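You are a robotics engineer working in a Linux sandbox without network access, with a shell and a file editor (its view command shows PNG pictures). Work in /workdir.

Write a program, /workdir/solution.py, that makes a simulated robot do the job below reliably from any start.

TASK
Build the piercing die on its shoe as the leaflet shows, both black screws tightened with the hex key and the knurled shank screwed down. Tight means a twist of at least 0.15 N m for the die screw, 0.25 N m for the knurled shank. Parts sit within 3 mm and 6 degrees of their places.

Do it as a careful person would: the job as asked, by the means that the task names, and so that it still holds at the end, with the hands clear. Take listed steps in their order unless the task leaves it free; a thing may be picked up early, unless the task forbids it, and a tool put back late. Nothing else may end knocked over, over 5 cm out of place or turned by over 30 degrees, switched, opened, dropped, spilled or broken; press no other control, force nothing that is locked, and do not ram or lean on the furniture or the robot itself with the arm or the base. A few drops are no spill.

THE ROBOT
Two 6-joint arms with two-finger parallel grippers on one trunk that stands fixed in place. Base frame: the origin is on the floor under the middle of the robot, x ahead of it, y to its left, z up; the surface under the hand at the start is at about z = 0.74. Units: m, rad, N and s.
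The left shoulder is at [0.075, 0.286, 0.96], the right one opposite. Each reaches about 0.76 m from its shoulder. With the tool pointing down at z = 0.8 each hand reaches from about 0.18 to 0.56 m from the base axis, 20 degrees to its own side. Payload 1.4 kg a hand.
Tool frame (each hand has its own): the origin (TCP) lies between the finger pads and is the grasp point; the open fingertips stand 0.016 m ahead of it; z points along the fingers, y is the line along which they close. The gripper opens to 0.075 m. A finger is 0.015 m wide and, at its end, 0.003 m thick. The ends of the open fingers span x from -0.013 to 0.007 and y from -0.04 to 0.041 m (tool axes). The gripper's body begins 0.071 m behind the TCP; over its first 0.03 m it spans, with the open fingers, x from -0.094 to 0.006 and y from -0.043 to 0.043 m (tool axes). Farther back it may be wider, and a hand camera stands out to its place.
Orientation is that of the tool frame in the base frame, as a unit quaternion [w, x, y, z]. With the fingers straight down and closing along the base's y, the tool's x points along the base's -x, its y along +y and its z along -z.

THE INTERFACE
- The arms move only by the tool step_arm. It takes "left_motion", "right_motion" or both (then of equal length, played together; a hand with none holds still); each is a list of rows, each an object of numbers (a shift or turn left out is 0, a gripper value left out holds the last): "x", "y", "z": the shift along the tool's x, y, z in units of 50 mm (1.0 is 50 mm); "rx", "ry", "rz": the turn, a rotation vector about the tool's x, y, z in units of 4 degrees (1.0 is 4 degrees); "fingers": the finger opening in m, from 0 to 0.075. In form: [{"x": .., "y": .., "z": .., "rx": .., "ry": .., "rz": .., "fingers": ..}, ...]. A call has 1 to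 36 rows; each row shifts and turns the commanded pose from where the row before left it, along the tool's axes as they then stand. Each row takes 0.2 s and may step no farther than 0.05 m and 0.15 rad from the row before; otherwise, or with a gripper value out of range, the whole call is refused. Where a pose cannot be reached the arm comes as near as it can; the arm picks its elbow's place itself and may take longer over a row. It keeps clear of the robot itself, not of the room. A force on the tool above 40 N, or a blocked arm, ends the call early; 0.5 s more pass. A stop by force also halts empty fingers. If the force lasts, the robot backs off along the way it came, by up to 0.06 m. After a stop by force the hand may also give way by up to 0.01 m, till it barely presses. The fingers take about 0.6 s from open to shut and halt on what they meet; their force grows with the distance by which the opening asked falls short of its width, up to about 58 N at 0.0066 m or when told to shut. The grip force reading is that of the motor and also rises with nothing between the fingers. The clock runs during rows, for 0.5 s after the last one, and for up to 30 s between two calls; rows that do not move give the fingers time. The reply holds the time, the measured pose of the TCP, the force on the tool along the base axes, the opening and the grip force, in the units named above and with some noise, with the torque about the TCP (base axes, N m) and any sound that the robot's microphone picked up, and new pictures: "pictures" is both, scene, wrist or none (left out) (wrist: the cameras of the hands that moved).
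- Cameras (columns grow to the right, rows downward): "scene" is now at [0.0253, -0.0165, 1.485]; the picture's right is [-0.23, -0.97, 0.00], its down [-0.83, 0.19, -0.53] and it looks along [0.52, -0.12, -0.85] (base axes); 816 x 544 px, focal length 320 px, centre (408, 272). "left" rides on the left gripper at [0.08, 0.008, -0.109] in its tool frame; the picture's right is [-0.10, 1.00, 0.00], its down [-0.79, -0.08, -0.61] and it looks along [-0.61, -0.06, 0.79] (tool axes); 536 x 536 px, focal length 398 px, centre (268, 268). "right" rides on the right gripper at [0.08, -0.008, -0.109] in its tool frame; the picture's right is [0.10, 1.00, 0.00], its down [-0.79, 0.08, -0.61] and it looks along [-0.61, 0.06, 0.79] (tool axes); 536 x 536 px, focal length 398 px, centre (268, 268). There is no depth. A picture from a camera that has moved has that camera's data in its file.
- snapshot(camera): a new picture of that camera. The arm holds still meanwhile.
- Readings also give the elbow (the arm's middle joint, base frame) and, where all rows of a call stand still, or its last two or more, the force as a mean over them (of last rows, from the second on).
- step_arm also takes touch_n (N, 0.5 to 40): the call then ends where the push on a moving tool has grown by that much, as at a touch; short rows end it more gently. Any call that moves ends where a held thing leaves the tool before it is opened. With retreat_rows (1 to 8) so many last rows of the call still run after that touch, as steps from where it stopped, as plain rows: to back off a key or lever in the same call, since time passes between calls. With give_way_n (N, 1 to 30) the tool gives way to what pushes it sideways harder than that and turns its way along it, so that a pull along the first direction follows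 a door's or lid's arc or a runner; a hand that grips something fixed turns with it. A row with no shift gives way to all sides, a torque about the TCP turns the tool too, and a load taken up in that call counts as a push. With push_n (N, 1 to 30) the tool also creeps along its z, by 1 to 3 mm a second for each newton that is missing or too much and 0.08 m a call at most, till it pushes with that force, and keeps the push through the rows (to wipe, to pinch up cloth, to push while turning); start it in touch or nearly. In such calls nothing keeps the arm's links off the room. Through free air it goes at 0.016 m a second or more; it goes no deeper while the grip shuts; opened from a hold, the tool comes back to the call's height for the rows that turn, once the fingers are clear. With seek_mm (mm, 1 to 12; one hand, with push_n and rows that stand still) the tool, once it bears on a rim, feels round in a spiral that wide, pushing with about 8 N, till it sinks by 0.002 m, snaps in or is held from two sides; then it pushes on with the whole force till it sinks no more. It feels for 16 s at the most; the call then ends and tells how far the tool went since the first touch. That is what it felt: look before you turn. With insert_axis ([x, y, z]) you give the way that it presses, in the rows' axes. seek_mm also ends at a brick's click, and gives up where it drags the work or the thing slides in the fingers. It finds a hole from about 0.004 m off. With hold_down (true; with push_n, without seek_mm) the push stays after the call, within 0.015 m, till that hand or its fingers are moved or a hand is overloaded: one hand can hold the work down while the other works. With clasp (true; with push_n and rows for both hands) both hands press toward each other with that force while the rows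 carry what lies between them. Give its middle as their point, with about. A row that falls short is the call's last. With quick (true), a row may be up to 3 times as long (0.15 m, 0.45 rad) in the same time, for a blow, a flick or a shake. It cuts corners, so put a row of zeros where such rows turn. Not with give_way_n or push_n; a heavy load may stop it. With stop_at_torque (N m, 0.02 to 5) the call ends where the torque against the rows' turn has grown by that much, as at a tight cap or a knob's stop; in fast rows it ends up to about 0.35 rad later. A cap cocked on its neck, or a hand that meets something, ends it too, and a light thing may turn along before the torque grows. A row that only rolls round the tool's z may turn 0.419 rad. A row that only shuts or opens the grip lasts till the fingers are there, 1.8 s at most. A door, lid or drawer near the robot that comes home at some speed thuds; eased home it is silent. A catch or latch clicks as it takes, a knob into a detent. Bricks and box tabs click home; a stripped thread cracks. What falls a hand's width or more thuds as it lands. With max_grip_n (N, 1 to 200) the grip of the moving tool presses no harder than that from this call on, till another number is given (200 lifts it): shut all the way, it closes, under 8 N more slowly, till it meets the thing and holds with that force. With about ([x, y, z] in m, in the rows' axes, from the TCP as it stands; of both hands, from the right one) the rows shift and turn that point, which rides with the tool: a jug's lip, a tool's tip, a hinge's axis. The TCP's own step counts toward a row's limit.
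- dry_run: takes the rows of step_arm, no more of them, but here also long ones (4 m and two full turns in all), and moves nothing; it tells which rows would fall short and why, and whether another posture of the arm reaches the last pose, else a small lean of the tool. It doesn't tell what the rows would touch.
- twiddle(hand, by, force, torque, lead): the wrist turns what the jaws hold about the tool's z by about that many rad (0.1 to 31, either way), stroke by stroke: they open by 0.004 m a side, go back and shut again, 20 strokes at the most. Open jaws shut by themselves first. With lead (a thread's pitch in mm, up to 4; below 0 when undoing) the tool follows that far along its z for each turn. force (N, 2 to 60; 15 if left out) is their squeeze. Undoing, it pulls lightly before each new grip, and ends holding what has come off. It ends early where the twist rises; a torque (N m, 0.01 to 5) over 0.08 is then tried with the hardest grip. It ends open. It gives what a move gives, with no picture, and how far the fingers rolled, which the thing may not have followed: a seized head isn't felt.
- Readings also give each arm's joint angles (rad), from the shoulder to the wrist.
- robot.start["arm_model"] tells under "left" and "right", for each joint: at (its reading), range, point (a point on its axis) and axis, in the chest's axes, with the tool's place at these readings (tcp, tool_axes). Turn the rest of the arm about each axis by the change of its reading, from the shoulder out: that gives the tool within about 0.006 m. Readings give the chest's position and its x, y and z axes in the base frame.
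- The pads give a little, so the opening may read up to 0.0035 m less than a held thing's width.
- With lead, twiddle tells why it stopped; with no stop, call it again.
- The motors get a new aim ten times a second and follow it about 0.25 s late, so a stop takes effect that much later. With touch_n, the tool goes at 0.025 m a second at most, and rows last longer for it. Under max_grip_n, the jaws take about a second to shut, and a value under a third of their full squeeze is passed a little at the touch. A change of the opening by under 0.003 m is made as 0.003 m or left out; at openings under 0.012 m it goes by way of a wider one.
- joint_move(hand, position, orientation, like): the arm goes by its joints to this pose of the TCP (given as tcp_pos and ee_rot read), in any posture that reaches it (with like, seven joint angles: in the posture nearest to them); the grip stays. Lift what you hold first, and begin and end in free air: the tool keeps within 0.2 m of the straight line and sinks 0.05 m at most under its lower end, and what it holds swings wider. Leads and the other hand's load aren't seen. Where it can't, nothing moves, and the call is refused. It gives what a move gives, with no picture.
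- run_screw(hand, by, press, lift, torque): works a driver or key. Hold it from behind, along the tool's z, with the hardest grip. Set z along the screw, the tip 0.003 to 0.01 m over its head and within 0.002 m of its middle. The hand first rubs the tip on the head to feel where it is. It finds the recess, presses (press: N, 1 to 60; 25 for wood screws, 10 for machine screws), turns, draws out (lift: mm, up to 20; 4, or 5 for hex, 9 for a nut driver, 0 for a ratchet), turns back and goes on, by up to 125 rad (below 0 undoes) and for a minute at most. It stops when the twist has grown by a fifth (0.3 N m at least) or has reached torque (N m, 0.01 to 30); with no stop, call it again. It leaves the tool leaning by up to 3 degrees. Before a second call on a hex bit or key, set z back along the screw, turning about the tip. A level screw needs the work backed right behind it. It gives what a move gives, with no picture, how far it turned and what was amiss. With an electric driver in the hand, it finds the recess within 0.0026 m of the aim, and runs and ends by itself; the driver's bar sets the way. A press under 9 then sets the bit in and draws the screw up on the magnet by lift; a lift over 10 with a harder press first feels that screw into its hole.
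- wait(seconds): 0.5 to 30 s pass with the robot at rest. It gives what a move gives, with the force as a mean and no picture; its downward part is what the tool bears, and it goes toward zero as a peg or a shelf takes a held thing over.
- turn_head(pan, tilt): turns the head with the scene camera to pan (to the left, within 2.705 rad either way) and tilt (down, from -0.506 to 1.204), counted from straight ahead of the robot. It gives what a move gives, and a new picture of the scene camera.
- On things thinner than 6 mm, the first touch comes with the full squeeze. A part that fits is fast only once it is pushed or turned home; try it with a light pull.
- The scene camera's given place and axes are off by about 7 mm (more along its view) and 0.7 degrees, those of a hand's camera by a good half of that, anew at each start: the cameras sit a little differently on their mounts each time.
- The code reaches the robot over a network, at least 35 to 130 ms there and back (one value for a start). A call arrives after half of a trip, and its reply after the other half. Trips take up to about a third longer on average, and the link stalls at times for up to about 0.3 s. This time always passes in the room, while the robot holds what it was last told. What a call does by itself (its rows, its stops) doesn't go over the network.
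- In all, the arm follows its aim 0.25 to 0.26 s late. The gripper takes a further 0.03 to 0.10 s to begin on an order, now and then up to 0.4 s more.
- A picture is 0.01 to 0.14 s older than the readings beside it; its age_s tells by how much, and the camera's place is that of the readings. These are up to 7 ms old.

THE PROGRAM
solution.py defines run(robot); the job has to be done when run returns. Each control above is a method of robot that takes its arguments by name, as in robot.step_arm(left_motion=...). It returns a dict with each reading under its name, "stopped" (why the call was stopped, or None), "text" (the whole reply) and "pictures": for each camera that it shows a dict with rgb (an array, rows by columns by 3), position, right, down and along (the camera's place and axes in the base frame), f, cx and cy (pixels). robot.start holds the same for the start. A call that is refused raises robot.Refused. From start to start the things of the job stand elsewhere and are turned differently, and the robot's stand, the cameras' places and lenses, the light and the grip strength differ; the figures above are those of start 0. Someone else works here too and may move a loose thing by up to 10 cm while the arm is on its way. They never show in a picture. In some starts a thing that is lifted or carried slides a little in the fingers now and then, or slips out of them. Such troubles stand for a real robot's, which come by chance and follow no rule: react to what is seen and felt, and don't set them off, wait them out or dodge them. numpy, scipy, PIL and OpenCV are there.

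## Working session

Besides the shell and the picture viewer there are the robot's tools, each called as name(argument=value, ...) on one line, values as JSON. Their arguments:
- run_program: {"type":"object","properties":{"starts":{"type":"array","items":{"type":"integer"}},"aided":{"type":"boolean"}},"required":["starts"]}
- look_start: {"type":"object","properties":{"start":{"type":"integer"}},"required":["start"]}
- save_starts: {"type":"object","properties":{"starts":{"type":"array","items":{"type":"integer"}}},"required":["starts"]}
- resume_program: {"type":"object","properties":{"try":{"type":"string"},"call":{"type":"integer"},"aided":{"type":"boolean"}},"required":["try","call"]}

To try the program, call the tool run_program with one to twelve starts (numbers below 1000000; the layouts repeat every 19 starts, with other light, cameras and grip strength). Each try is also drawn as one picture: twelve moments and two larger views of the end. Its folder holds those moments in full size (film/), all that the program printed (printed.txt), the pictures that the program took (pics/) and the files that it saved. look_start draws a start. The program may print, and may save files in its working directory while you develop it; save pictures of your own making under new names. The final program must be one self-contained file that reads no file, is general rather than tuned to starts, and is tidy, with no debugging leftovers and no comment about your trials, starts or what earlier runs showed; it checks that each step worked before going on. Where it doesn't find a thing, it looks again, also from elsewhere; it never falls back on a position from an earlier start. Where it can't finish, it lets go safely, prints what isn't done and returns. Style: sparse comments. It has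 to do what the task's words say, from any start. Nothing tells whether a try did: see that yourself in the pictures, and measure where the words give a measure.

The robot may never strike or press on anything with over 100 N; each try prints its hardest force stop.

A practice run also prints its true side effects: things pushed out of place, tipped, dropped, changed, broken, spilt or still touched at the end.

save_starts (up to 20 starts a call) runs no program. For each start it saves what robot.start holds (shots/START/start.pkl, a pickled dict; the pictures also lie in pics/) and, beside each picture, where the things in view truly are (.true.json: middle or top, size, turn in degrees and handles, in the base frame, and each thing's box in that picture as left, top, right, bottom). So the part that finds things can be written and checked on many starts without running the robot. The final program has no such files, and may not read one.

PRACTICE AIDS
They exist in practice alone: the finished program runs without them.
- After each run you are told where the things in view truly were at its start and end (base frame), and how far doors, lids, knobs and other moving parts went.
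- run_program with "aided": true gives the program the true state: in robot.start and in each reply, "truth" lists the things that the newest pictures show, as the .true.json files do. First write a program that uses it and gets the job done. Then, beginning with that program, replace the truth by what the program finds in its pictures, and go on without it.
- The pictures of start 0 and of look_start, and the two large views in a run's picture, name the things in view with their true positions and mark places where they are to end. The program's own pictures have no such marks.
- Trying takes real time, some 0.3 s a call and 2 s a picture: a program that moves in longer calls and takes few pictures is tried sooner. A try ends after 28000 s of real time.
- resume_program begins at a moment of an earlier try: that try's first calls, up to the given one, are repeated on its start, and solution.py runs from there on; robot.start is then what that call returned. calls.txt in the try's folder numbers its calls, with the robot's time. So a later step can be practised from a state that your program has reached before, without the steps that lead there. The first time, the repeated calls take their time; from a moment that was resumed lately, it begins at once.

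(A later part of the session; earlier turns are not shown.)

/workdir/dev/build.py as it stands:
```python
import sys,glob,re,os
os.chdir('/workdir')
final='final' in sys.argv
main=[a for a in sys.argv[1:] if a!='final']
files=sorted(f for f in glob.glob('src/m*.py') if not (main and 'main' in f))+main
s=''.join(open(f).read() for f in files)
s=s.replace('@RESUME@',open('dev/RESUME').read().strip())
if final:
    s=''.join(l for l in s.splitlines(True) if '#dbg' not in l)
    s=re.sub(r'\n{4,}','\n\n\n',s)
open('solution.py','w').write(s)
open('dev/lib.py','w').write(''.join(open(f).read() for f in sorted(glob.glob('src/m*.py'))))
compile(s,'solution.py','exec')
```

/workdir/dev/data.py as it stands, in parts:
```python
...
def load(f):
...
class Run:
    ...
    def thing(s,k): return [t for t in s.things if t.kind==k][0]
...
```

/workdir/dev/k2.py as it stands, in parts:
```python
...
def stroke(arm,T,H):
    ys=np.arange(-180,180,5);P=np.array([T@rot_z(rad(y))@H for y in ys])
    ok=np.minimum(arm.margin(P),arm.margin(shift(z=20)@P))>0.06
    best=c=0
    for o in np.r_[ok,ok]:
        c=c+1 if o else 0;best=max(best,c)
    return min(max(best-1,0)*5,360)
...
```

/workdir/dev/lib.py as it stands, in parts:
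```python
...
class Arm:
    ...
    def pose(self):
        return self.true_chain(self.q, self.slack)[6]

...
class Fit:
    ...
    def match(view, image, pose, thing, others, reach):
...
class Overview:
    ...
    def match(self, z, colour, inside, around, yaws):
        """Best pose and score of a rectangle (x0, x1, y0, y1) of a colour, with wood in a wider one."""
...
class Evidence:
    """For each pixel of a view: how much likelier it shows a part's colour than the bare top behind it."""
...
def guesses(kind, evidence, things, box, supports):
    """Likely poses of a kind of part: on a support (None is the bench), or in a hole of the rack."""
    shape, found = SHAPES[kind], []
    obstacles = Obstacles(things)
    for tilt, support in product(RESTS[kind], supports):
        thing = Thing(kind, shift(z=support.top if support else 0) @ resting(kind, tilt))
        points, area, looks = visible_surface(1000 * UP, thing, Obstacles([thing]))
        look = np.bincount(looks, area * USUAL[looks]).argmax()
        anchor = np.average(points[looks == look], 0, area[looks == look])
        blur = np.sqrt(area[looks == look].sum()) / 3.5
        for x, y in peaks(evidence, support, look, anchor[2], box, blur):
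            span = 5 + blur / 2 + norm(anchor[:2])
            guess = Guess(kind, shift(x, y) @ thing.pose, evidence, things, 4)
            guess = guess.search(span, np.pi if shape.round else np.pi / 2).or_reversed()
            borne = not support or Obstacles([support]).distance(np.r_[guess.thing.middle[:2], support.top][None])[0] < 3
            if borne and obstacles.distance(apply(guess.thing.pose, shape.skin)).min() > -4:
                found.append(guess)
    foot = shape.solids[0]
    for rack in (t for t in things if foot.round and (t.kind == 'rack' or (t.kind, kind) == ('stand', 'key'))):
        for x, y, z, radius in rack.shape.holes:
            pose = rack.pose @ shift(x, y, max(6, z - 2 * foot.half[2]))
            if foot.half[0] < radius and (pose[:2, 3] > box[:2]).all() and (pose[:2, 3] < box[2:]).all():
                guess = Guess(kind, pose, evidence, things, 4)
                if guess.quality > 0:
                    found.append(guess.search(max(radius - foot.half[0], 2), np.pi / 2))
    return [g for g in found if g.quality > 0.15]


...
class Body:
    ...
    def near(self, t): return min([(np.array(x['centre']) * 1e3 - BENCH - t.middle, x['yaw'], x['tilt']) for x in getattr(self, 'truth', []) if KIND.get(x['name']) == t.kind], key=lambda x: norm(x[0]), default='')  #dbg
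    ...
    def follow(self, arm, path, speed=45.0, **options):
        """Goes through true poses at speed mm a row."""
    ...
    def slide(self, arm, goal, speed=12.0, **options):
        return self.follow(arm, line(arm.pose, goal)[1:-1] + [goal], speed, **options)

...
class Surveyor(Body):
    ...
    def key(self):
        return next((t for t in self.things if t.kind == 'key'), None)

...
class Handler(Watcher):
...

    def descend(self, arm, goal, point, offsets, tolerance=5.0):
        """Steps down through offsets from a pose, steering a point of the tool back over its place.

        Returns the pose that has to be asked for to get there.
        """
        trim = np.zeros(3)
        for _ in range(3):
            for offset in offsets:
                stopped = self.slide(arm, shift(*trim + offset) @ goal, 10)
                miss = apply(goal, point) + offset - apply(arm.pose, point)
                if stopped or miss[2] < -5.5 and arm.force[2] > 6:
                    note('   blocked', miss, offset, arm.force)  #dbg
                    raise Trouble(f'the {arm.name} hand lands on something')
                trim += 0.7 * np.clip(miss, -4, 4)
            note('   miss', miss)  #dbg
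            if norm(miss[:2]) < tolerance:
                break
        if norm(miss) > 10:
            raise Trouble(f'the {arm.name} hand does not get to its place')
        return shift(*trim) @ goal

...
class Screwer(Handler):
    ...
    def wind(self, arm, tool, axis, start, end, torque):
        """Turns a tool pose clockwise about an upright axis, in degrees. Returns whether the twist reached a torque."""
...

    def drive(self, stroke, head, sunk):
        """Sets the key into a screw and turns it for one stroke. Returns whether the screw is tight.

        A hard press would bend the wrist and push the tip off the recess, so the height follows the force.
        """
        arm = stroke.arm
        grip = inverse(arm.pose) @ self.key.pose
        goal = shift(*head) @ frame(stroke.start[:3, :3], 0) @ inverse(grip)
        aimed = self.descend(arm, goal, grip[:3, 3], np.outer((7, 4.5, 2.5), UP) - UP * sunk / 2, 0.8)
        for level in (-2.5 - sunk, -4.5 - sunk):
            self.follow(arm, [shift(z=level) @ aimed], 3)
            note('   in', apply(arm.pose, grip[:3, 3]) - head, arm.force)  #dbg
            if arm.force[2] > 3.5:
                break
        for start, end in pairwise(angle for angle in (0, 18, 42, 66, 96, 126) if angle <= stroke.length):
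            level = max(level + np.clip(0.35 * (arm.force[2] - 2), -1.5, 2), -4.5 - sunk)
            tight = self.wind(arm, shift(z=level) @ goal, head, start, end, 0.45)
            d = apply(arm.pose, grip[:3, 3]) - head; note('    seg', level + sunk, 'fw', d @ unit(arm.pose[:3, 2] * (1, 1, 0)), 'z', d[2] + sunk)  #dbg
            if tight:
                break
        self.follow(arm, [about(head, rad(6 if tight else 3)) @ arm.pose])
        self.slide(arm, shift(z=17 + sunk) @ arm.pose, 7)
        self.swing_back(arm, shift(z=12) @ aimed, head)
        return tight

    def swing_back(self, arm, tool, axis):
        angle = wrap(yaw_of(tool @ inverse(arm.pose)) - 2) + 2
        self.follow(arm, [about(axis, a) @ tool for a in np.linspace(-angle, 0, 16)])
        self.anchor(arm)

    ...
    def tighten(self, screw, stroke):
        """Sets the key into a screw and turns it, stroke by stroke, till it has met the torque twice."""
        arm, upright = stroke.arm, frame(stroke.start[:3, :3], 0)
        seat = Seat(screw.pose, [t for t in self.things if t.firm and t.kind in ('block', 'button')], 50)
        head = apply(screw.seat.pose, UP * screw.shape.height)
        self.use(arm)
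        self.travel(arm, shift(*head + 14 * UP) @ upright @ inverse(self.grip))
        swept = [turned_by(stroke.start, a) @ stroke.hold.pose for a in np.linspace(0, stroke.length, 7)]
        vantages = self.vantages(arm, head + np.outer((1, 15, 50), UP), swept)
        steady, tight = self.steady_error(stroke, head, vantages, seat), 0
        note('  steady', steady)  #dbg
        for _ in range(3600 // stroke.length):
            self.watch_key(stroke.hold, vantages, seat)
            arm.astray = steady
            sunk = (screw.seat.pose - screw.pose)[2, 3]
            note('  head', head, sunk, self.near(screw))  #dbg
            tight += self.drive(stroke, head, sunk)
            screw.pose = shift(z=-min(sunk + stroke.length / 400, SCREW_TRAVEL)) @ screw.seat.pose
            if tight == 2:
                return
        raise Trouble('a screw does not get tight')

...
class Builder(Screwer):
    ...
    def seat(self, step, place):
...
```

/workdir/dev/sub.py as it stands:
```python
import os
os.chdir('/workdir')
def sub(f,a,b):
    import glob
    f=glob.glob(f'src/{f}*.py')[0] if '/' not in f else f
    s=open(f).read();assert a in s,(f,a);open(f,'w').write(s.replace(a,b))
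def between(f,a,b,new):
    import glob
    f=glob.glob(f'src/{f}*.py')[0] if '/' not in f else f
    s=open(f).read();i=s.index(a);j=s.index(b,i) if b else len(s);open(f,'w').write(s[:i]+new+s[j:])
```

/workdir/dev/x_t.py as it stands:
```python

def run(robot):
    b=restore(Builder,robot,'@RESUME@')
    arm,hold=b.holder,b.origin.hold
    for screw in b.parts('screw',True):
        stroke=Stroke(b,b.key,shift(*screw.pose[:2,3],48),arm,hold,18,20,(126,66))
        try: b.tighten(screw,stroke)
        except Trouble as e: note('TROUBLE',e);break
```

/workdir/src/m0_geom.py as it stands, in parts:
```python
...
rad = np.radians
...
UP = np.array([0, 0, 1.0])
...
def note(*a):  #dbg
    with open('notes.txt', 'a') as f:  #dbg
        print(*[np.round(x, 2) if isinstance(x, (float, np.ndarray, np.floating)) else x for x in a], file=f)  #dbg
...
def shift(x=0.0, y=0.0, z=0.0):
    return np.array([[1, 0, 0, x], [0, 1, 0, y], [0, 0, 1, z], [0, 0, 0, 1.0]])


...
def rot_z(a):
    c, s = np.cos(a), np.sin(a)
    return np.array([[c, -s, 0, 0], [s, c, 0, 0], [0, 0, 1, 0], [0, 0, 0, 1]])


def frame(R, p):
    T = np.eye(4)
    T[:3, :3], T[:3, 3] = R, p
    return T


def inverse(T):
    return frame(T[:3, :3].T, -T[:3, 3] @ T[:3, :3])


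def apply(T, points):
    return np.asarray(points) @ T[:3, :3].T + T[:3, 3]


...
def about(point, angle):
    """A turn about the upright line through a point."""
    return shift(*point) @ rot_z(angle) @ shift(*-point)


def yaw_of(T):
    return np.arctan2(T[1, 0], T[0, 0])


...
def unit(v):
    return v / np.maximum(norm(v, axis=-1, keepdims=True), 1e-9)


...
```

```bash
cd /workdir; cat > dev/tz4.py <<'E'
import glob,re,sys,numpy as np
A=lambda s:np.array([float(x) for x in s.split()])
for f in sorted(glob.glob('/workdir/runs/'+sys.argv[1]+'/notes.txt')):
    print(f);row='';held=''
    for l in open(f):
        if l.startswith('stroke'): break
        if m:=re.match(r'  held \[(.*)\] (\S+)',l): h=A(m[1]);held=f'x{h[0]:.0f} z{h[2]:.0f} t{float(m[2]):.1f}'
        if m:=re.match(r'  head \[.*\] (\S+) \(array\(\[(.*)\]\), (\S+),',l):
            print(row);row=f'{held} yaw{float(m[3]):5.0f} '
        elif l.startswith('  head'): print(row);row=f'{held} yaw    ? '
        if m:=re.match(r'   in \[(.*?)\] \[(.*?)\]',l): a=A(m[1]);row+=f'in({a[0]:.1f},{a[1]:.1f},{a[2]:.1f}|{A(m[2])[2]:.0f}) '
        if m:=re.match(r'   wound (\S+) Tz (\S+) .* F \[(.*?)\]',l): F=A(m[3])[2];T=float(m[2])
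        if m:=re.match(r'    seg (\S+) fw (\S+) z (\S+)',l): row+=f'[{float(m[1]):.0f} f{float(m[2]):.0f} z{float(m[3]):.0f} {F:.0f}N{" T%.2f"%T if T>.2 else ""}]'
        if l.startswith(('TROUBLE','  steady')): row+='\n'+l.strip()
    print(row)
E
python dev/tz4.py '069*'
```

```text
/workdir/runs/069_start134/notes.txt

steady [-0.63  0.61  0.05]
x3 z-1 t0.9 yaw  -71 in(-0.9,0.4,-1.2|4) [-2 f2 z-2 -0N][-3 f2 z-2 -2N][-4 f2 z-3 1N][-4 f1 z-4 0N][-4 f-1 z-4 -2N]
x3 z-1 t0.6 yaw  176 in(0.3,0.0,-1.3|2) in(1.0,3.4,-2.2|8) [-2 f4 z-2 0N][-3 f4 z-2 1N][-4 f3 z-3 -0N][-4 f2 z-3 0N][-4 f1 z-3 0N]
x2 z-1 t1.4 yaw  116 in(-0.4,-0.8,-1.4|2) in(-0.7,1.4,-2.1|8) [-3 f4 z-2 2N][-2 f3 z-1 1N][-3 f2 z-2 -0N][-3 f2 z-3 -2N][-4 f0 z-4 0N]
x3 z-1 t2.2 yaw   56 in(0.7,0.5,-1.3|4) [-2 f4 z0 2N][-2 f5 z-0 4N][-1 f4 z0 4N][-0 f0 z-0 -0N][-1 f-1 z-2 0N]
x3 z-1 t2.2 yaw   56 in(0.6,0.1,-1.8|2) in(0.4,1.2,-2.3|7) [-3 f3 z-0 5N][-2 f3 z0 3N][-1 f3 z0 0N][-2 f0 z-1 -1N][-3 f-0 z-2 2N]
x3 z-0 t2.5 yaw   12 in(0.1,0.8,-1.8|7) [-1 f2 z-1 0N][-1 f2 z-2 -1N][-2 f2 z-3 1N][-3 f1 z-3 -2N][-4 f-1 z-3 -1N]
x3 z-0 t3.1 yaw  -64 in(-0.6,-0.2,-2.0|2) in(-0.7,0.3,-2.5|6) [-3 f2 z-3 -0N][-4 f1 z-4 1N][-4 f1 z-4 0N][-4 f0 z-4 -4N][-4 f-1 z-5 -1N]
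x3 z-0 t3.5 yaw  176 in(-0.5,-0.3,-2.2|2) in(-0.4,-0.1,-2.8|4) [-4 f2 z-5 -0N][-4 f2 z-5 3N][-4 f1 z-4 1N][-4 f-0 z-5 -2N][-4 f-1 z-5 -0N]
x4 z-0 t3.4 yaw   56 in(0.5,1.1,-2.7|6) [-1 f3 z-2 2N][-1 f2 z-2 1N][-1 f1 z-2 -0N][-2 f0 z-2 -0N][-3 f-1 z-3 1N]
x4 z-0 t3.6 yaw  -64 in(1.1,1.7,-3.5|5) [-1 f5 z0 3N][-1 f6 z1 2N][-1 f4 z1 1N][-2 f3 z0 1N][-2 f1 z-0 0N]
x4 z0 t3.8 yaw  -68 in(-0.3,-0.3,-3.7|2) in(-0.2,-0.1,-3.9|5) [-4 f3 z-4 1N][-4 f2 z-4 0N][-4 f1 z-4 -0N][-4 f-0 z-5 -0N][-4 f-1 z-5 -3N]
x5 z0 t3.7 yaw  176 in(0.7,-0.2,-4.0|2) in(0.5,0.3,-4.3|4) [-4 f3 z-3 2N][-4 f3 z-3 -1N][-4 f2 z-3 -0N][-4 f1 z-4 -0N][-4 f-1 z-4 -3N]
x5 z0 t4.0 yaw   56 in(0.5,0.2,-4.5|4) [-2 f2 z-2 1N][-2 f2 z-1 1N][-2 f1 z-2 -1N][-3 f0 z-3 1N][-3 f-1 z-3 -0N]
x6 z0 t4.1 yaw  -64 in(-0.1,0.5,-4.8|4) [-2 f2 z-3 -0N][-3 f1 z-3 2N][-3 f1 z-3 -1N][-4 f-0 z-4 -1N][-4 f-1 z-4 -1N]
x5 z1 t4.2 yaw  176 in(-0.0,0.6,-4.9|4) [-2 f2 z-2 0N][-2 f2 z-2 2N][-2 f1 z-2 -1N][-3 f0 z-3 0N][-4 f-0 z-4 0N]
x6 z1 t4.4 yaw   56 in(-0.5,0.4,-5.4|1) in(-0.7,0.8,-5.9|4) [-4 f2 z-3 -0N][-4 f1 z-5 1N][-4 f1 z-4 -1N][-4 f0 z-5 -1N][-4 f-1 z-5 -1N]
x5 z1 t4.5 yaw  -64 in(-0.3,0.2,-4.4|1) in(-1.1,0.6,-6.0|4) [-4 f2 z-4 2N T0.21][-4 f1 z-4 1N T0.51]
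x5 z1 t4.7 yaw  -92 in(2.1,0.5,-5.6|1) in(1.9,1.6,-5.9|7) [-3 f5 z-0 1N][-3 f6 z-0 3N][-3 f5 z-0 -1N][-4 f0 z-1 -1N][-4 f-0 z-3 1N]
x6 z1 t4.8 yaw  -92 in(1.4,0.1,-5.7|2) in(1.7,0.2,-6.5|5) [-3 f4 z-1 3N][-3 f3 z-1 -1N][-4 f5 z-1 0N][-4 f4 z-1 1N][-4 f3 z-1 2N]
x6 z1 t4.9 yaw  -92 in(0.9,0.5,-5.4|1) in(0.3,0.8,-5.8|4) [-4 f4 z-1 2N][-4 f4 z-1 2N][-4 f4 z-1 1N][-4 f3 z-1 1N][-4 f3 z-1 1N]
x7 z1 t5.2 yaw  -92 in(1.2,0.3,-5.8|1) in(1.1,0.7,-6.4|6) [-3 f3 z-1 1N][-3 f4 z-1 2N][-3 f5 z-1 4N][-2 f2 z-1 1N][-3 f1 z-2 1N]
x7 z1 t5.1 yaw  -92 in(0.3,0.6,-6.0|6) [-1 f1 z-0 2N][-1 f2 z-1 0N][-2 f4 z-1 0N][-2 f2 z-1 0N][-3 f1 z-1 2N]
x7 z2 t5.4 yaw  -92 in(-0.0,-0.1,-5.2|0) in(0.2,-0.4,-6.1|4) [-4 f2 z-2 4N][-3 f1 z-4 -1N T0.53]
steady [-0.49 -0.53 -0.73]
x8 z2 t5.5 yaw  150 in(-0.0,-0.1,-0.4|1) in(0.2,0.3,-1.7|2) [-4 f3 z-2 2N][-4 f2 z-4 0N][-4 f2 z-4 -0N][-4 f1 z-4 -2N][-4 f-0 z-3 -3N]
x7 z3 t5.9 yaw   61 in(-1.0,0.3,-1.7|4) [-2 f1 z-1 -0N][-2 f2 z-2 0N][-3 f1 z-3 -3N][-4 f1 z-3 -1N][-4 f-0 z-4 -1N]
x7 z3 t6.0 yaw    1 in(-0.0,0.0,-1.6|2) in(-0.8,1.4,-2.4|5) [-4 f2 z-3 -2N][-4 f2 z-4 1N][-4 f2 z-4 -1N][-4 f1 z-4 -2N][-4 f0 z-4 -0N]
x7 z3 t6.0 yaw -119 in(0.4,-0.2,-1.4|0) in(-0.3,0.6,-3.4|1) [-4 f2 z-4 -0N][-4 f1 z-4 -2N][-4 f1 z-4 -2N][-4 f1 z-4 -3N][-4 f-1 z-5 -2N]
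x8 z3 t6.0 yaw  121 in(1.2,0.1,-2.6|-0) in(0.5,1.9,-3.1|6) [-3 f4 z-1 3N][-3 f3 z-1 -1N][-4 f5 z-1 1N][-4 f3 z-1 -0N][-4 f3 z-2 6N]
x8 z3 t6.1 yaw  121 in(-0.1,0.8,-2.8|5) [-2 f2 z-2 -2N][-3 f2 z-2 3N][-3 f2 z-2 -2N][-4 f1 z-3 0N][-4 f0 z-3 1N]
x8 z3 t6.3 yaw    2 in(0.4,0.0,-2.6|2) in(0.3,0.9,-3.1|6) [-3 f2 z-3 0N][-4 f2 z-3 -2N][-4 f2 z-3 2N][-4 f1 z-4 -1N][-4 f0 z-4 -2N]
x8 z4 t6.4 yaw -119 in(0.7,0.8,-3.6|3) in(0.9,0.9,-3.9|5) [-4 f2 z-3 -0N][-4 f2 z-3 0N][-4 f2 z-3 -3N][-4 f1 z-3 -1N][-4 f0 z-4 -2N]
x8 z4 t6.4 yaw  121 in(-0.2,0.1,-3.9|6) [-1 f2 z-0 -0N][-2 f2 z-0 2N][-2 f2 z-1 -1N][-3 f1 z-2 -0N][-4 f1 z-3 -3N]
x8 z4 t6.5 yaw  121 in(-0.1,0.1,-3.6|3) in(-0.4,0.7,-3.9|7) [-3 f2 z-3 -1N][-4 f2 z-3 1N][-4 f2 z-4 3N][-4 f2 z-4 -2N][-4 f0 z-4 -1N]
x9 z4 t6.8 yaw    2 in(0.3,-0.3,-4.9|1) in(-0.1,0.9,-6.6|1) [-4 f1 z-5 -0N][-4 f1 z-5 2N][-4 f1 z-5 2N][-4 f0 z-5 -1N][-4 f-1 z-5 -2N]
x9 z4 t6.8 yaw -118 in(-0.6,-0.2,-4.1|2) in(-0.9,0.3,-4.5|7) [-3 f2 z-4 -1N][-4 f2 z-4 0N][-4 f2 z-4 0N][-4 f1 z-4 -2N][-4 f0 z-5 0N]
x9 z4 t7.0 yaw  122 in(0.8,-0.3,-5.5|2) in(-0.3,1.0,-5.9|8) [-2 f2 z-2 1N][-3 f2 z-2 2N][-3 f2 z-3 -1N][-4 f2 z-4 -0N][-4 f0 z-4 -1N]
x9 z5 t7.1 yaw   62 in(0.6,0.4,-4.5|1) in(0.4,0.5,-5.7|4) [-4 f2 z-4 1N][-4 f2 z-4 0N][-4 f2 z-4 -2N][-4 f1 z-4 -0N][-4 f0 z-5 -2N]
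x9 z5 t7.4 yaw  -58 in(0.9,0.4,-6.2|3) in(0.5,1.2,-6.6|7) [-3 f3 z-1 2N][-3 f4 z-1 2N][-3 f4 z-1 2N][-3 f1 z-2 1N][-3 f0 z-2 -0N]
x10 z5 t7.7 yaw  -59 in(1.3,1.2,-4.4|2) in(1.4,1.4,-5.9|5) [-4 f4 z-1 4N][-3 f4 z-1 -0N][-4 f5 z-1 0N][-4 f4 z-1 1N][-4 f4 z-2 3N]
x10 z5 t8.0 yaw  -73 in(-0.2,0.3,-5.0|0) in(-0.2,0.5,-6.1|5) [-3 f2 z-4 -0N][-4 f2 z-4 1N][-4 f2 z-4 -1N][-4 f1 z-4 -4N][-4 f-0 z-5 0N]
x10 z5 t7.8 yaw -178 in(1.2,0.2,-6.0|1) in(0.7,0.4,-6.6|5) [-3 f2 z-1 2N][-3 f3 z-1 3N][-3 f4 z-1 1N][-3 f3 z-1 -0N][-4 f4 z-2 1N]
x10 z5 t8.0 yaw  177 in(1.1,0.1,-6.4|3) in(0.8,0.2,-6.6|6) [-3 f2 z-1 3N][-2 f3 z-1 0N][-3 f4 z-1 1N][-3 f3 z-2 3N][-3 f2 z-2 1N]
x10 z5 t8.2 yaw  177 in(-0.4,0.1,-5.5|1) in(-0.4,0.9,-6.4|7) [-3 f2 z-3 0N][-3 f2 z-3 2N][-3 f2 z-3 -2N T0.57]
x10 z6 t8.2 yaw  130 in(0.3,-0.3,-5.8|1) in(0.1,0.3,-6.3|4) [-4 f2 z-2 3N][-4 f2 z-2 3N][-3 f1 z-3 -2N T0.68]
```

```bash
cd /workdir; PYTHONPATH=dev python - <<'E'
from sub import *
between('m8b_','    def drive(','    def swing_back(','''    def drive(self, stroke, head, sunk):
        """Sets the key into a screw and turns it for one stroke. Returns whether the screw is tight.

        A hard press would bend the wrist and push the tip off the recess, so the height follows the force.
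        """
        arm, level, trim = stroke.arm, -3 - sunk, np.zeros(2)
        grip = inverse(arm.pose) @ self.key.pose
        goal, tip = shift(*head) @ frame(stroke.start[:3, :3], 0) @ inverse(grip), grip[:3, 3]
        aimed = self.descend(arm, goal, tip, np.outer((7, 4.5, 2.5), UP) - UP * sunk / 2, 0.8)
        self.follow(arm, [shift(z=level) @ aimed], 3)
        note('   in', apply(arm.pose, tip) - head, arm.force)  #dbg
        for start, end in pairwise(angle for angle in (0, 18, 42, 66, 96, 126) if angle <= stroke.length):
            level = max(level + np.clip(0.35 * (arm.force[2] - 3), -1.5, 2), -4.5 - sunk)
            trim = np.clip(trim + 0.4 * apply(rot_z(rad(start)), head - apply(arm.pose, tip))[:2], -3, 3)
            tight = self.wind(arm, shift(*trim, level) @ goal, head, start, end, 0.45)
            d = apply(arm.pose, tip) - head; note('    seg', level + sunk, 'fw', d @ unit(arm.pose[:3, 2] * (1, 1, 0)), 'z', d[2] + sunk, trim)  #dbg
            if tight:
                break
        self.follow(arm, [about(head, rad(6 if tight else 3)) @ arm.pose])
        self.slide(arm, shift(z=17 + sunk) @ arm.pose, 7)
        self.swing_back(arm, shift(z=12) @ aimed, head)
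        return tight

''')
sub('m4d_',"if guess.quality > 0:\n","if guess.quality > 0 or not shape.round:\n")
sub('m8b_','range(3600 // stroke.length)','range(4500 // stroke.length)')
E
python dev/build.py dev/x_common.py dev/x_t.py; cd dev; cat data.py | head -40; grep -n -B3 -A12 "make room" ../runs/067_start126/notes.txt | grep -v -E "host|wide|miss" | cut -c1-160 | head -40
```

```text
from lib import *
import glob
from mont import mont
def load(f):
    d=pickle.load(open(f,'rb'))
    arms={n:Arm(n,d['start']) for n in('left','right')};V=[]
    for n,p,q,sl,w in d['views']:
        a=arms.get(n)
        if a: a.q,a.slack,a.width=q,sl,w
        V.append(View(p,a))
    T={}
    for L in d['truth']:
        for t in L or []: T[(t['name'],tuple(np.round(t['centre'],2)))]=t
    return arms,V,list(T.values())
def ortho(v,x0,x1,y0,y1,z,s):
    x,y=np.meshgrid(np.arange(x1,x0,-s),np.arange(y1,y0,-s),indexing='ij')
    return sample(v.rgb,v.project(np.dstack([x,y,0*x+z])))[:,:,::-1].copy()
class Run:
    def __init__(s,f):
        if not f.endswith('pkl'): f=sorted(glob.glob(f'/workdir/runs/{f}/log.pkl'))[-1]
        s.d=d=pickle.load(open(f,'rb'));s.arms={n:Arm(n,d['start']) for n in('left','right')}
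        for a,e in zip(s.arms.values(),d['err']): a.error=e
        s.things=[Thing(*t) for t in d['things']];s.truth=list((d['truth'] or {}).values())
        s.pics=[l for l in d['log'] if l[0] in('pic','cal')]
    def view(s,l):
        if isinstance(l,int): l=s.pics[l]
        a=s.arms[l[1]];a.q,a.slack,a.width=l[4:7];p=dict(s.d['start']['pictures'][l[1]],rgb=l[3]);v=View(p,a);v.tag=l[2];return v
    def thing(s,k): return [t for t in s.things if t.kind==k][0]
def overlay(v,things,centre=None,half=60,s=4,others=(),gamma=.8):
    im=np.clip((v.rgb[:,:,::-1]/255.)**gamma*255,0,255).astype(np.uint8)
    c=np.array([268,268]) if centre is None else np.clip(v.project(centre).astype(int),half,536-half)
    if centre is None: half=268
    im=cv2.resize(im[c[1]-half:c[1]+half,c[0]-half:c[0]+half],None,fx=s,fy=s,interpolation=cv2.INTER_CUBIC)
    for t in things:
        P=edge_points(v,t,t.pose,others)[0]
        for p in v.project(apply(t.pose,P)): cv2.circle(im,tuple(np.round(((p-c+half+.5)*s-.5)*8).astype(int).tolist()),7,(0,255,0),-1,cv2.LINE_AA,3)
    return im
Arm.astray=np.zeros(3)
def state(f):
    b=Builder.__new__(Builder);b.__dict__.update(pickle.load(open('/workdir/runs/'+f,'rb')));b.__dict__.setdefault('holder',None);b.__dict__.setdefault('doubt',1.0);b.clouds={a:hand_cloud(a.side) for a in b.arms}
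1013-  inspect bush 0.68 171 [-0.13 -0.04  1.26] 0.31 [0.68, 0.57, 0.34, 0.29, 0.2, 0.22] (array([ 7.37, 19.79,  0.5 ]), -144.0, 0)
1014-== state 1680 fit a bush
1015:make room bush key
1016-key plan right 1.75 2.1 tilt 56 [-3.09  0.   98.64] drop 0 [ 597.59 -465.23   61.61] to [546.09 149.18   6.  ]
1018-  sight key 0.95 93 [1.39 3.67 0.21] 0.28
1020-  grip 17.0 18 [ 0.79 -0.79  0.8  -0.01 -0.05  0.23]
1021-  vantages 100 [(335, 154, 22), (278, 106, 15)] barred 1
1026-   track 3 0.84 313 [-1.6   1.9  -4.64] arm [-0.85  2.37  0.97] [0.28 0.44 0.26]
```

resume_program(try="067_start134", call=475, aided=true)

```text
start 134: the program ran to its end; ended at 1245 s after 537 calls; force stops 0; side effects: die key is still touched; picture: runs/070_start134/film.png
truly, at the start (base frame, m): guide pillar middle [0.493, 0.22, 0.801], turned -90.0 degrees; dowel pin middle [0.571, 0.049, 0.757], turned -74.0 degrees; die button middle [0.655, 0.178, 0.752], turned 39.0 degrees; die spring middle [0.592, -0.161, 0.765], turned 62.0 degrees; guide bush middle [0.35, -0.593, 0.753], turned 149.0 degrees; punch middle [0.355, -0.022, 0.764], turned 161.0 degrees; guide pillar middle [0.493, 0.17, 0.801], turned -90.0 degrees; dowel pin middle [0.605, 0.137, 0.757], turned 37.0 degrees; die button middle [0.375, 0.023, 0.752], turned -173.0 degrees; die spring middle [0.535, -0.288, 0.765], turned 70.0 degrees; guide bush middle [0.48, -0.378, 0.753], turned -77.0 degrees; punch middle [0.273, -0.118, 0.764], turned -120.0 degrees; die block middle [0.356, -0.33, 0.748], turned 153.0 degrees; punch plate middle [0.361, -0.175, 0.749], turned 80.0 degrees; die screw middle [0.599, -0.094, 0.745], turned 7.0 degrees; die screw middle [0.57, 0.097, 0.745], turned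 -115.0 degrees
truly, at the end (base frame, m): guide pillar middle [0.493, 0.22, 0.801], turned -90.0 degrees; dowel pin middle [0.44, -0.133, 0.763], turned -89.0 degrees; die button middle [0.458, -0.098, 0.778], turned -7.0 degrees; die spring middle [0.592, -0.161, 0.765], turned 62.0 degrees; punch middle [0.355, -0.022, 0.764], turned 161.0 degrees; guide pillar middle [0.493, 0.17, 0.801], turned -90.0 degrees; dowel pin middle [0.476, -0.087, 0.763], turned -22.0 degrees; die button middle [0.458, -0.123, 0.778], turned -7.0 degrees; die spring middle [0.535, -0.288, 0.765], turned 70.0 degrees; guide bush middle [0.48, -0.378, 0.753], turned -77.0 degrees; punch middle [0.273, -0.118, 0.764], turned -120.0 degrees; die block middle [0.458, -0.11, 0.773], turned -90.0 degrees; punch plate middle [0.361, -0.175, 0.749], turned 80.0 degrees; die screw middle [0.476, -0.133, 0.776], turned -124.0 degrees; die screw middle [0.44, -0.087, 0.779], turned 150.0 degrees; knurled shank middle [0.651, 0.09, 0.759], turned 116.0 degrees
```

```bash
cd /workdir; python dev/tz4.py '070*'; ls runs/067_start126/shots | grep spot.pkl | tr '\n' ' '; grep -n -E "== state|sight key" runs/067_start126/notes.txt | tail -16
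```

```text
/workdir/runs/070_start134/notes.txt

steady [-0.94  0.14 -0.36]
x2 z-1 t0.9 yaw  -71 in(0.1,1.9,-1.5|6) [-2 f3 z-0 2N][-2 f3 z-0 3N][-3 f3 z-0 -1N][-4 f2 z-2 2N][-4 f1 z-2 1N]
x2 z-1 t0.7 yaw  -84 in(0.9,1.0,-0.9|3) [-3 f2 z-0 5N][-2 f4 z0 0N][-3 f4 z-0 1N][-4 f4 z-0 4N][-4 f2 z-1 2N]
x2 z-1 t0.7 yaw -100 in(1.2,0.5,-1.1|2) [-3 f4 z-0 5N][-3 f3 z0 1N][-3 f4 z0 1N][-4 f4 z-0 1N][-4 f2 z-1 2N]
x3 z-0 t0.8 yaw -106 in(0.4,2.6,-1.4|8) [-1 f3 z0 2N][-2 f4 z1 -1N][-3 f4 z0 2N][-3 f2 z-1 0N][-4 f2 z-3 -1N]
x2 z-0 t2.3 yaw -125 in(-0.3,-0.3,-1.1|3) [-3 f2 z-2 1N][-4 f2 z-3 2N][-4 f1 z-3 0N][-4 f0 z-4 -1N][-4 f-0 z-4 -2N]
x3 z-0 t2.6 yaw  116 in(0.2,0.6,-1.6|7) [-2 f4 z1 1N][-2 f5 z1 4N][-2 f4 z1 1N][-3 f0 z0 1N][-3 f1 z-0 1N]
x3 z-0 t2.8 yaw  109 in(-1.0,1.0,-1.2|6) [-2 f2 z-2 -1N][-4 f2 z-3 1N][-4 f2 z-3 -1N][-4 f1 z-3 -1N][-4 f-0 z-4 -1N]
x4 z-0 t3.0 yaw   -4 in(-0.5,0.4,-2.2|4) [-3 f2 z-1 2N][-3 f1 z-2 2N][-3 f1 z-2 1N][-4 f0 z-2 0N][-4 f-0 z-3 1N]
x4 z-0 t3.3 yaw -124 in(0.2,0.4,-2.3|4) [-3 f4 z1 2N][-3 f5 z1 3N][-3 f5 z1 3N][-3 f3 z1 2N][-4 f1 z0 2N]
x4 z0 t3.5 yaw -135 in(0.7,0.2,-2.9|3) [-3 f3 z1 2N][-3 f5 z1 5N][-2 f4 z1 2N][-3 f-0 z0 -0N][-4 f-0 z-1 0N]
x4 z0 t3.6 yaw -147 in(0.6,2.3,-3.2|8) [-1 f3 z1 3N][-1 f4 z1 0N][-2 f3 z1 2N][-3 f2 z0 -0N][-4 f2 z-0 1N]
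x4 z0 t4.7 yaw -158 in(0.1,3.1,-2.9|8) [-1 f4 z2 2N][-2 f4 z2 2N][-2 f4 z1 0N][-3 f2 z-0 -1N][-4 f2 z-2 3N]
x5 z0 t6.5 yaw  176 in(1.2,1.9,-2.9|7) [-1 f3 z2 4N][-1 f4 z2 3N][-1 f4 z2 1N][-2 f3 z2 0N][-3 f2 z1 2N]
x6 z-0 t6.3 yaw  156 in(-0.1,2.7,-3.7|8) [-1 f4 z2 4N][-1 f4 z2 1N][-1 f4 z2 2N][-2 f2 z1 -0N][-3 f2 z0 2N]
x7 z-1 t6.2 yaw  140 in(-0.3,3.3,-2.5|7) [-2 f5 z3 6N][-1 f5 z3 2N][-1 f6 z3 0N][-2 f4 z2 1N][-3 f3 z1 1N]
x4 z1 t10.6 yaw  125 in(0.6,1.0,-2.9|6) [-2 f4 z2 4N][-2 f5 z3 2N][-2 f6 z3 0N][-3 f5 z2 2N][-4 f4 z2 3N]
x4 z1 t10.5 yaw  109 in(0.6,0.8,-3.5|5) [-2 f5 z2 3N][-2 f5 z3 3N][-2 f5 z2 2N][-3 f4 z2 2N][-3 f2 z1 0N]
x5 z2 t10.8 yaw   94 in(-0.1,1.5,-4.4|3) [-3 f2 z-0 7N][-2 f1 z0 5N][-1 f1 z1 1N][-2 f1 z-1 2N][-2 f-1 z-2 -0N]
x5 z2 t11.0 yaw   -4 in(-0.5,2.0,-4.8|2) [-3 f2 z-3 0N][-4 f2 z-3 4N][-4 f1 z-3 5N][-3 f0 z-3 -3N][-4 f-1 z-4 0N]
x5 z2 t11.1 yaw -125 in(-0.2,1.5,-5.6|1) [-4 f1 z-4 -1N][-4 f1 z-4 3N][-4 f1 z-4 6N][-4 f0 z-4 -2N][-4 f-1 z-4 -3N]
x5 z2 t11.4 yaw  115 in(0.9,1.3,-4.7|6) [-2 f1 z-3 -1N][-3 f1 z-4 4N][-3 f1 z-3 -1N][-4 f1 z-4 0N][-4 f-0 z-4 -2N]
x5 z2 t11.9 yaw   -4 in(0.7,0.6,-5.5|4) [-3 f2 z-3 -0N][-4 f1 z-4 0N][-4 f1 z-4 2N][-4 f0 z-5 -1N][-4 f-1 z-5 -1N]
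TROUBLE the key has slipped in the fingers
0190_009_spot.pkl 0224_014_spot.pkl 0229_015_spot.pkl 0265_020_spot.pkl 0301_025_spot.pkl 0337_032_spot.pkl 0378_039_spot.pkl 0418_047_spot.pkl 0421_048_spot.pkl 0444_050_spot.pkl 0490_057_spot.pkl 0493_058_spot.pkl 1242_191_spot.pkl 1246_192_spot.pkl 1249_193_spot.pkl 1407_222_spot.pkl 1412_223_spot.pkl 1416_224_spot.pkl 1466_232_spot.pkl 1502_238_spot.pkl 1555_243_spot.pkl 1602_248_spot.pkl 1646_255_spot.pkl 1649_256_spot.pkl 1686_261_spot.pkl 1729_268_spot.pkl 1733_269_spot.pkl 1736_270_spot.pkl 1773_275_spot.pkl 1811_280_spot.pkl 1815_281_spot.pkl 1853_286_spot.pkl 1875_288_spot.pkl 1916_289_spot.pkl 2036_300_spot.pkl 887:== state 1412 fit a pillar
911:== state 1461 fit a pillar
931:== state 1497 fit a spring
950:== state 1549 fit a spring
968:== state 1597 fit a plate
992:== state 1642 fit a bush
1014:== state 1680 fit a bush
1018:  sight key 0.95 93 [1.39 3.67 0.21] 0.28
1037:  sight key 0.66 96 [-0.6  -0.65  0.1 ] -0.58
1062:== state 1769 fit a punch
1080:== state 1805 fit a punch
1097:== state 1848 fit a shank
1145:== state 1959 screw the shank down
1174:== state 2031 leave the key in its stand
1177:  sight key 0.54 89 [-3.49  0.3  -0.6 ] 1.07
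1189:== state 2554 
```

```bash
cd /workdir; PYTHONPATH=dev python - <<'E'
from sub import *
between('m8b_','    def drive(','    def swing_back(','''    def drive(self, screw, stroke):
        """Sets the key into a screw and turns it for one stroke. Returns whether the screw is tight.

        A hard press would bend the wrist and push the tip off the recess, so the height follows the force.
        """
        arm, head, level = stroke.arm, apply(screw.pose, UP * screw.shape.height), -3.5
        grip = inverse(arm.pose) @ self.key.pose
        goal, tip = shift(*head) @ frame(stroke.start[:3, :3], 0) @ inverse(grip), grip[:3, 3]
        aimed = self.descend(arm, goal, tip, np.outer((5.5, 2.5, -0.5), UP), 0.6, 5)
        self.follow(arm, [shift(z=level) @ aimed], 3)
        note('   in', apply(arm.pose, tip) - head, arm.force)  #dbg
        lower = np.clip((head - apply(arm.pose, tip))[2] - 1.2, -0.8, 0.6)
        screw.pose = shift(z=-lower) @ screw.pose
        for start, end in pairwise(angle for angle in (0, 18, 42, 66, 96, 126) if angle <= stroke.length):
            level = max(level + np.clip(0.35 * (arm.force[2] - 2), -1.5, 1.5), -4.5)
            tight = self.wind(arm, shift(z=level - lower) @ goal, head, start, end, 0.45)
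            d = apply(arm.pose, tip) - head; note('    seg', level, 'fw', d @ unit(arm.pose[:3, 2] * (1, 1, 0)), 'z', d[2] + lower)  #dbg
            if tight:
                break
        self.follow(arm, [about(head, rad(6 if tight else 3)) @ arm.pose])
        self.slide(arm, shift(z=19) @ arm.pose, 7)
        self.swing_back(arm, shift(z=14) @ aimed, head)
        return tight

''')
between('m8b_','            sunk = (screw.seat.pose - screw.pose)[2, 3]\n','            if tight == 2:','''            note('  head', head, (screw.seat.pose - screw.pose)[2, 3], self.near(screw))  #dbg
            tight += self.drive(screw, stroke)
''')
sub('m8_','def descend(self, arm, goal, point, offsets, tolerance=5.0):','def descend(self, arm, goal, point, offsets, tolerance=5.0, tries=3):')
sub('m8_','''        trim = np.zeros(3)
        for _ in range(3):''','''        trim = np.zeros(3)
        for _ in range(tries):''')
E
grep -n SCREW_TRAVEL src/*.py; python dev/build.py dev/x_common.py dev/x_t.py
cat > dev/k1.py <<'E'
from data import *
for n in ('1729_268','1733_269','1736_270'):
    d=pickle.load(open(f'/workdir/runs/067_start126/shots/{n}_spot.pkl','rb'))
    if d['things'][0].kind!='key': continue
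    things=[t for t in d['all'] if t.firm]
    ev=[Evidence(d['view'],d['bench'],things)];c=d['things'][0].middle
    print(n,'is',c,np.degrees(yaw_of(d['things'][0].pose)))
    for g in guesses('key',ev,things,np.r_[c[:2]-190,c[:2]+190],(None,)): print('  ',g.thing.middle,round(np.degrees(yaw_of(g.thing.pose))),round(g.quality,2),round(g.cover,2),round(g.total))
E
cd dev; OMP_NUM_THREADS=1 python k1.py
```

```text
src/m8b_screw.py:5:PITCH, SCREW_TRAVEL = 1.25, 4.5
1729_268 is [546.06 152.53  64.86] 27.322860164253054
   [717.55 311.59   9.  ] 29 0.42 1.0 864
   [717.19 306.1    9.  ] 26 0.45 1.0 941
```

resume_program(try="067_start134", call=475, aided=true)

```text
start 134: the program ran to its end; ended at 1804 s after 988 calls; force stops 0; side effects: die key is still touched; picture: runs/071_start134/film.png
truly, at the start (base frame, m): guide pillar middle [0.493, 0.22, 0.801], turned -90.0 degrees; dowel pin middle [0.571, 0.049, 0.757], turned -74.0 degrees; die button middle [0.655, 0.178, 0.752], turned 39.0 degrees; die spring middle [0.592, -0.161, 0.765], turned 62.0 degrees; guide bush middle [0.35, -0.593, 0.753], turned 149.0 degrees; punch middle [0.355, -0.022, 0.764], turned 161.0 degrees; guide pillar middle [0.493, 0.17, 0.801], turned -90.0 degrees; dowel pin middle [0.605, 0.137, 0.757], turned 37.0 degrees; die button middle [0.375, 0.023, 0.752], turned -173.0 degrees; die spring middle [0.535, -0.288, 0.765], turned 70.0 degrees; guide bush middle [0.48, -0.378, 0.753], turned -77.0 degrees; punch middle [0.273, -0.118, 0.764], turned -120.0 degrees; die block middle [0.356, -0.33, 0.748], turned 153.0 degrees; punch plate middle [0.361, -0.175, 0.749], turned 80.0 degrees; die screw middle [0.599, -0.094, 0.745], turned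 7.0 degrees; die screw middle [0.57, 0.097, 0.745], turned -115.0 degrees
truly, at the end (base frame, m): guide pillar middle [0.493, 0.22, 0.801], turned -90.0 degrees; die button middle [0.458, -0.098, 0.778], turned -7.0 degrees; die spring middle [0.592, -0.161, 0.765], turned 62.0 degrees; punch middle [0.355, -0.022, 0.764], turned 161.0 degrees; guide pillar middle [0.493, 0.17, 0.801], turned -90.0 degrees; die button middle [0.458, -0.123, 0.778], turned -7.0 degrees; die spring middle [0.535, -0.288, 0.765], turned 70.0 degrees; guide bush middle [0.48, -0.378, 0.753], turned -77.0 degrees; punch middle [0.273, -0.118, 0.764], turned -120.0 degrees; die block middle [0.458, -0.11, 0.773], turned -90.0 degrees; punch plate middle [0.361, -0.175, 0.749], turned 80.0 degrees; die screw middle [0.476, -0.133, 0.774], turned -95.0 degrees; die screw middle [0.44, -0.087, 0.774], turned 126.0 degrees; knurled shank middle [0.651, 0.09, 0.759], turned 116.0 degrees; red hex key middle [0.44, -0.086, 0.864], turned 91.0 degrees; leaflet middle [0.781, -0.188, 0.873], turned -87.0 degrees
```

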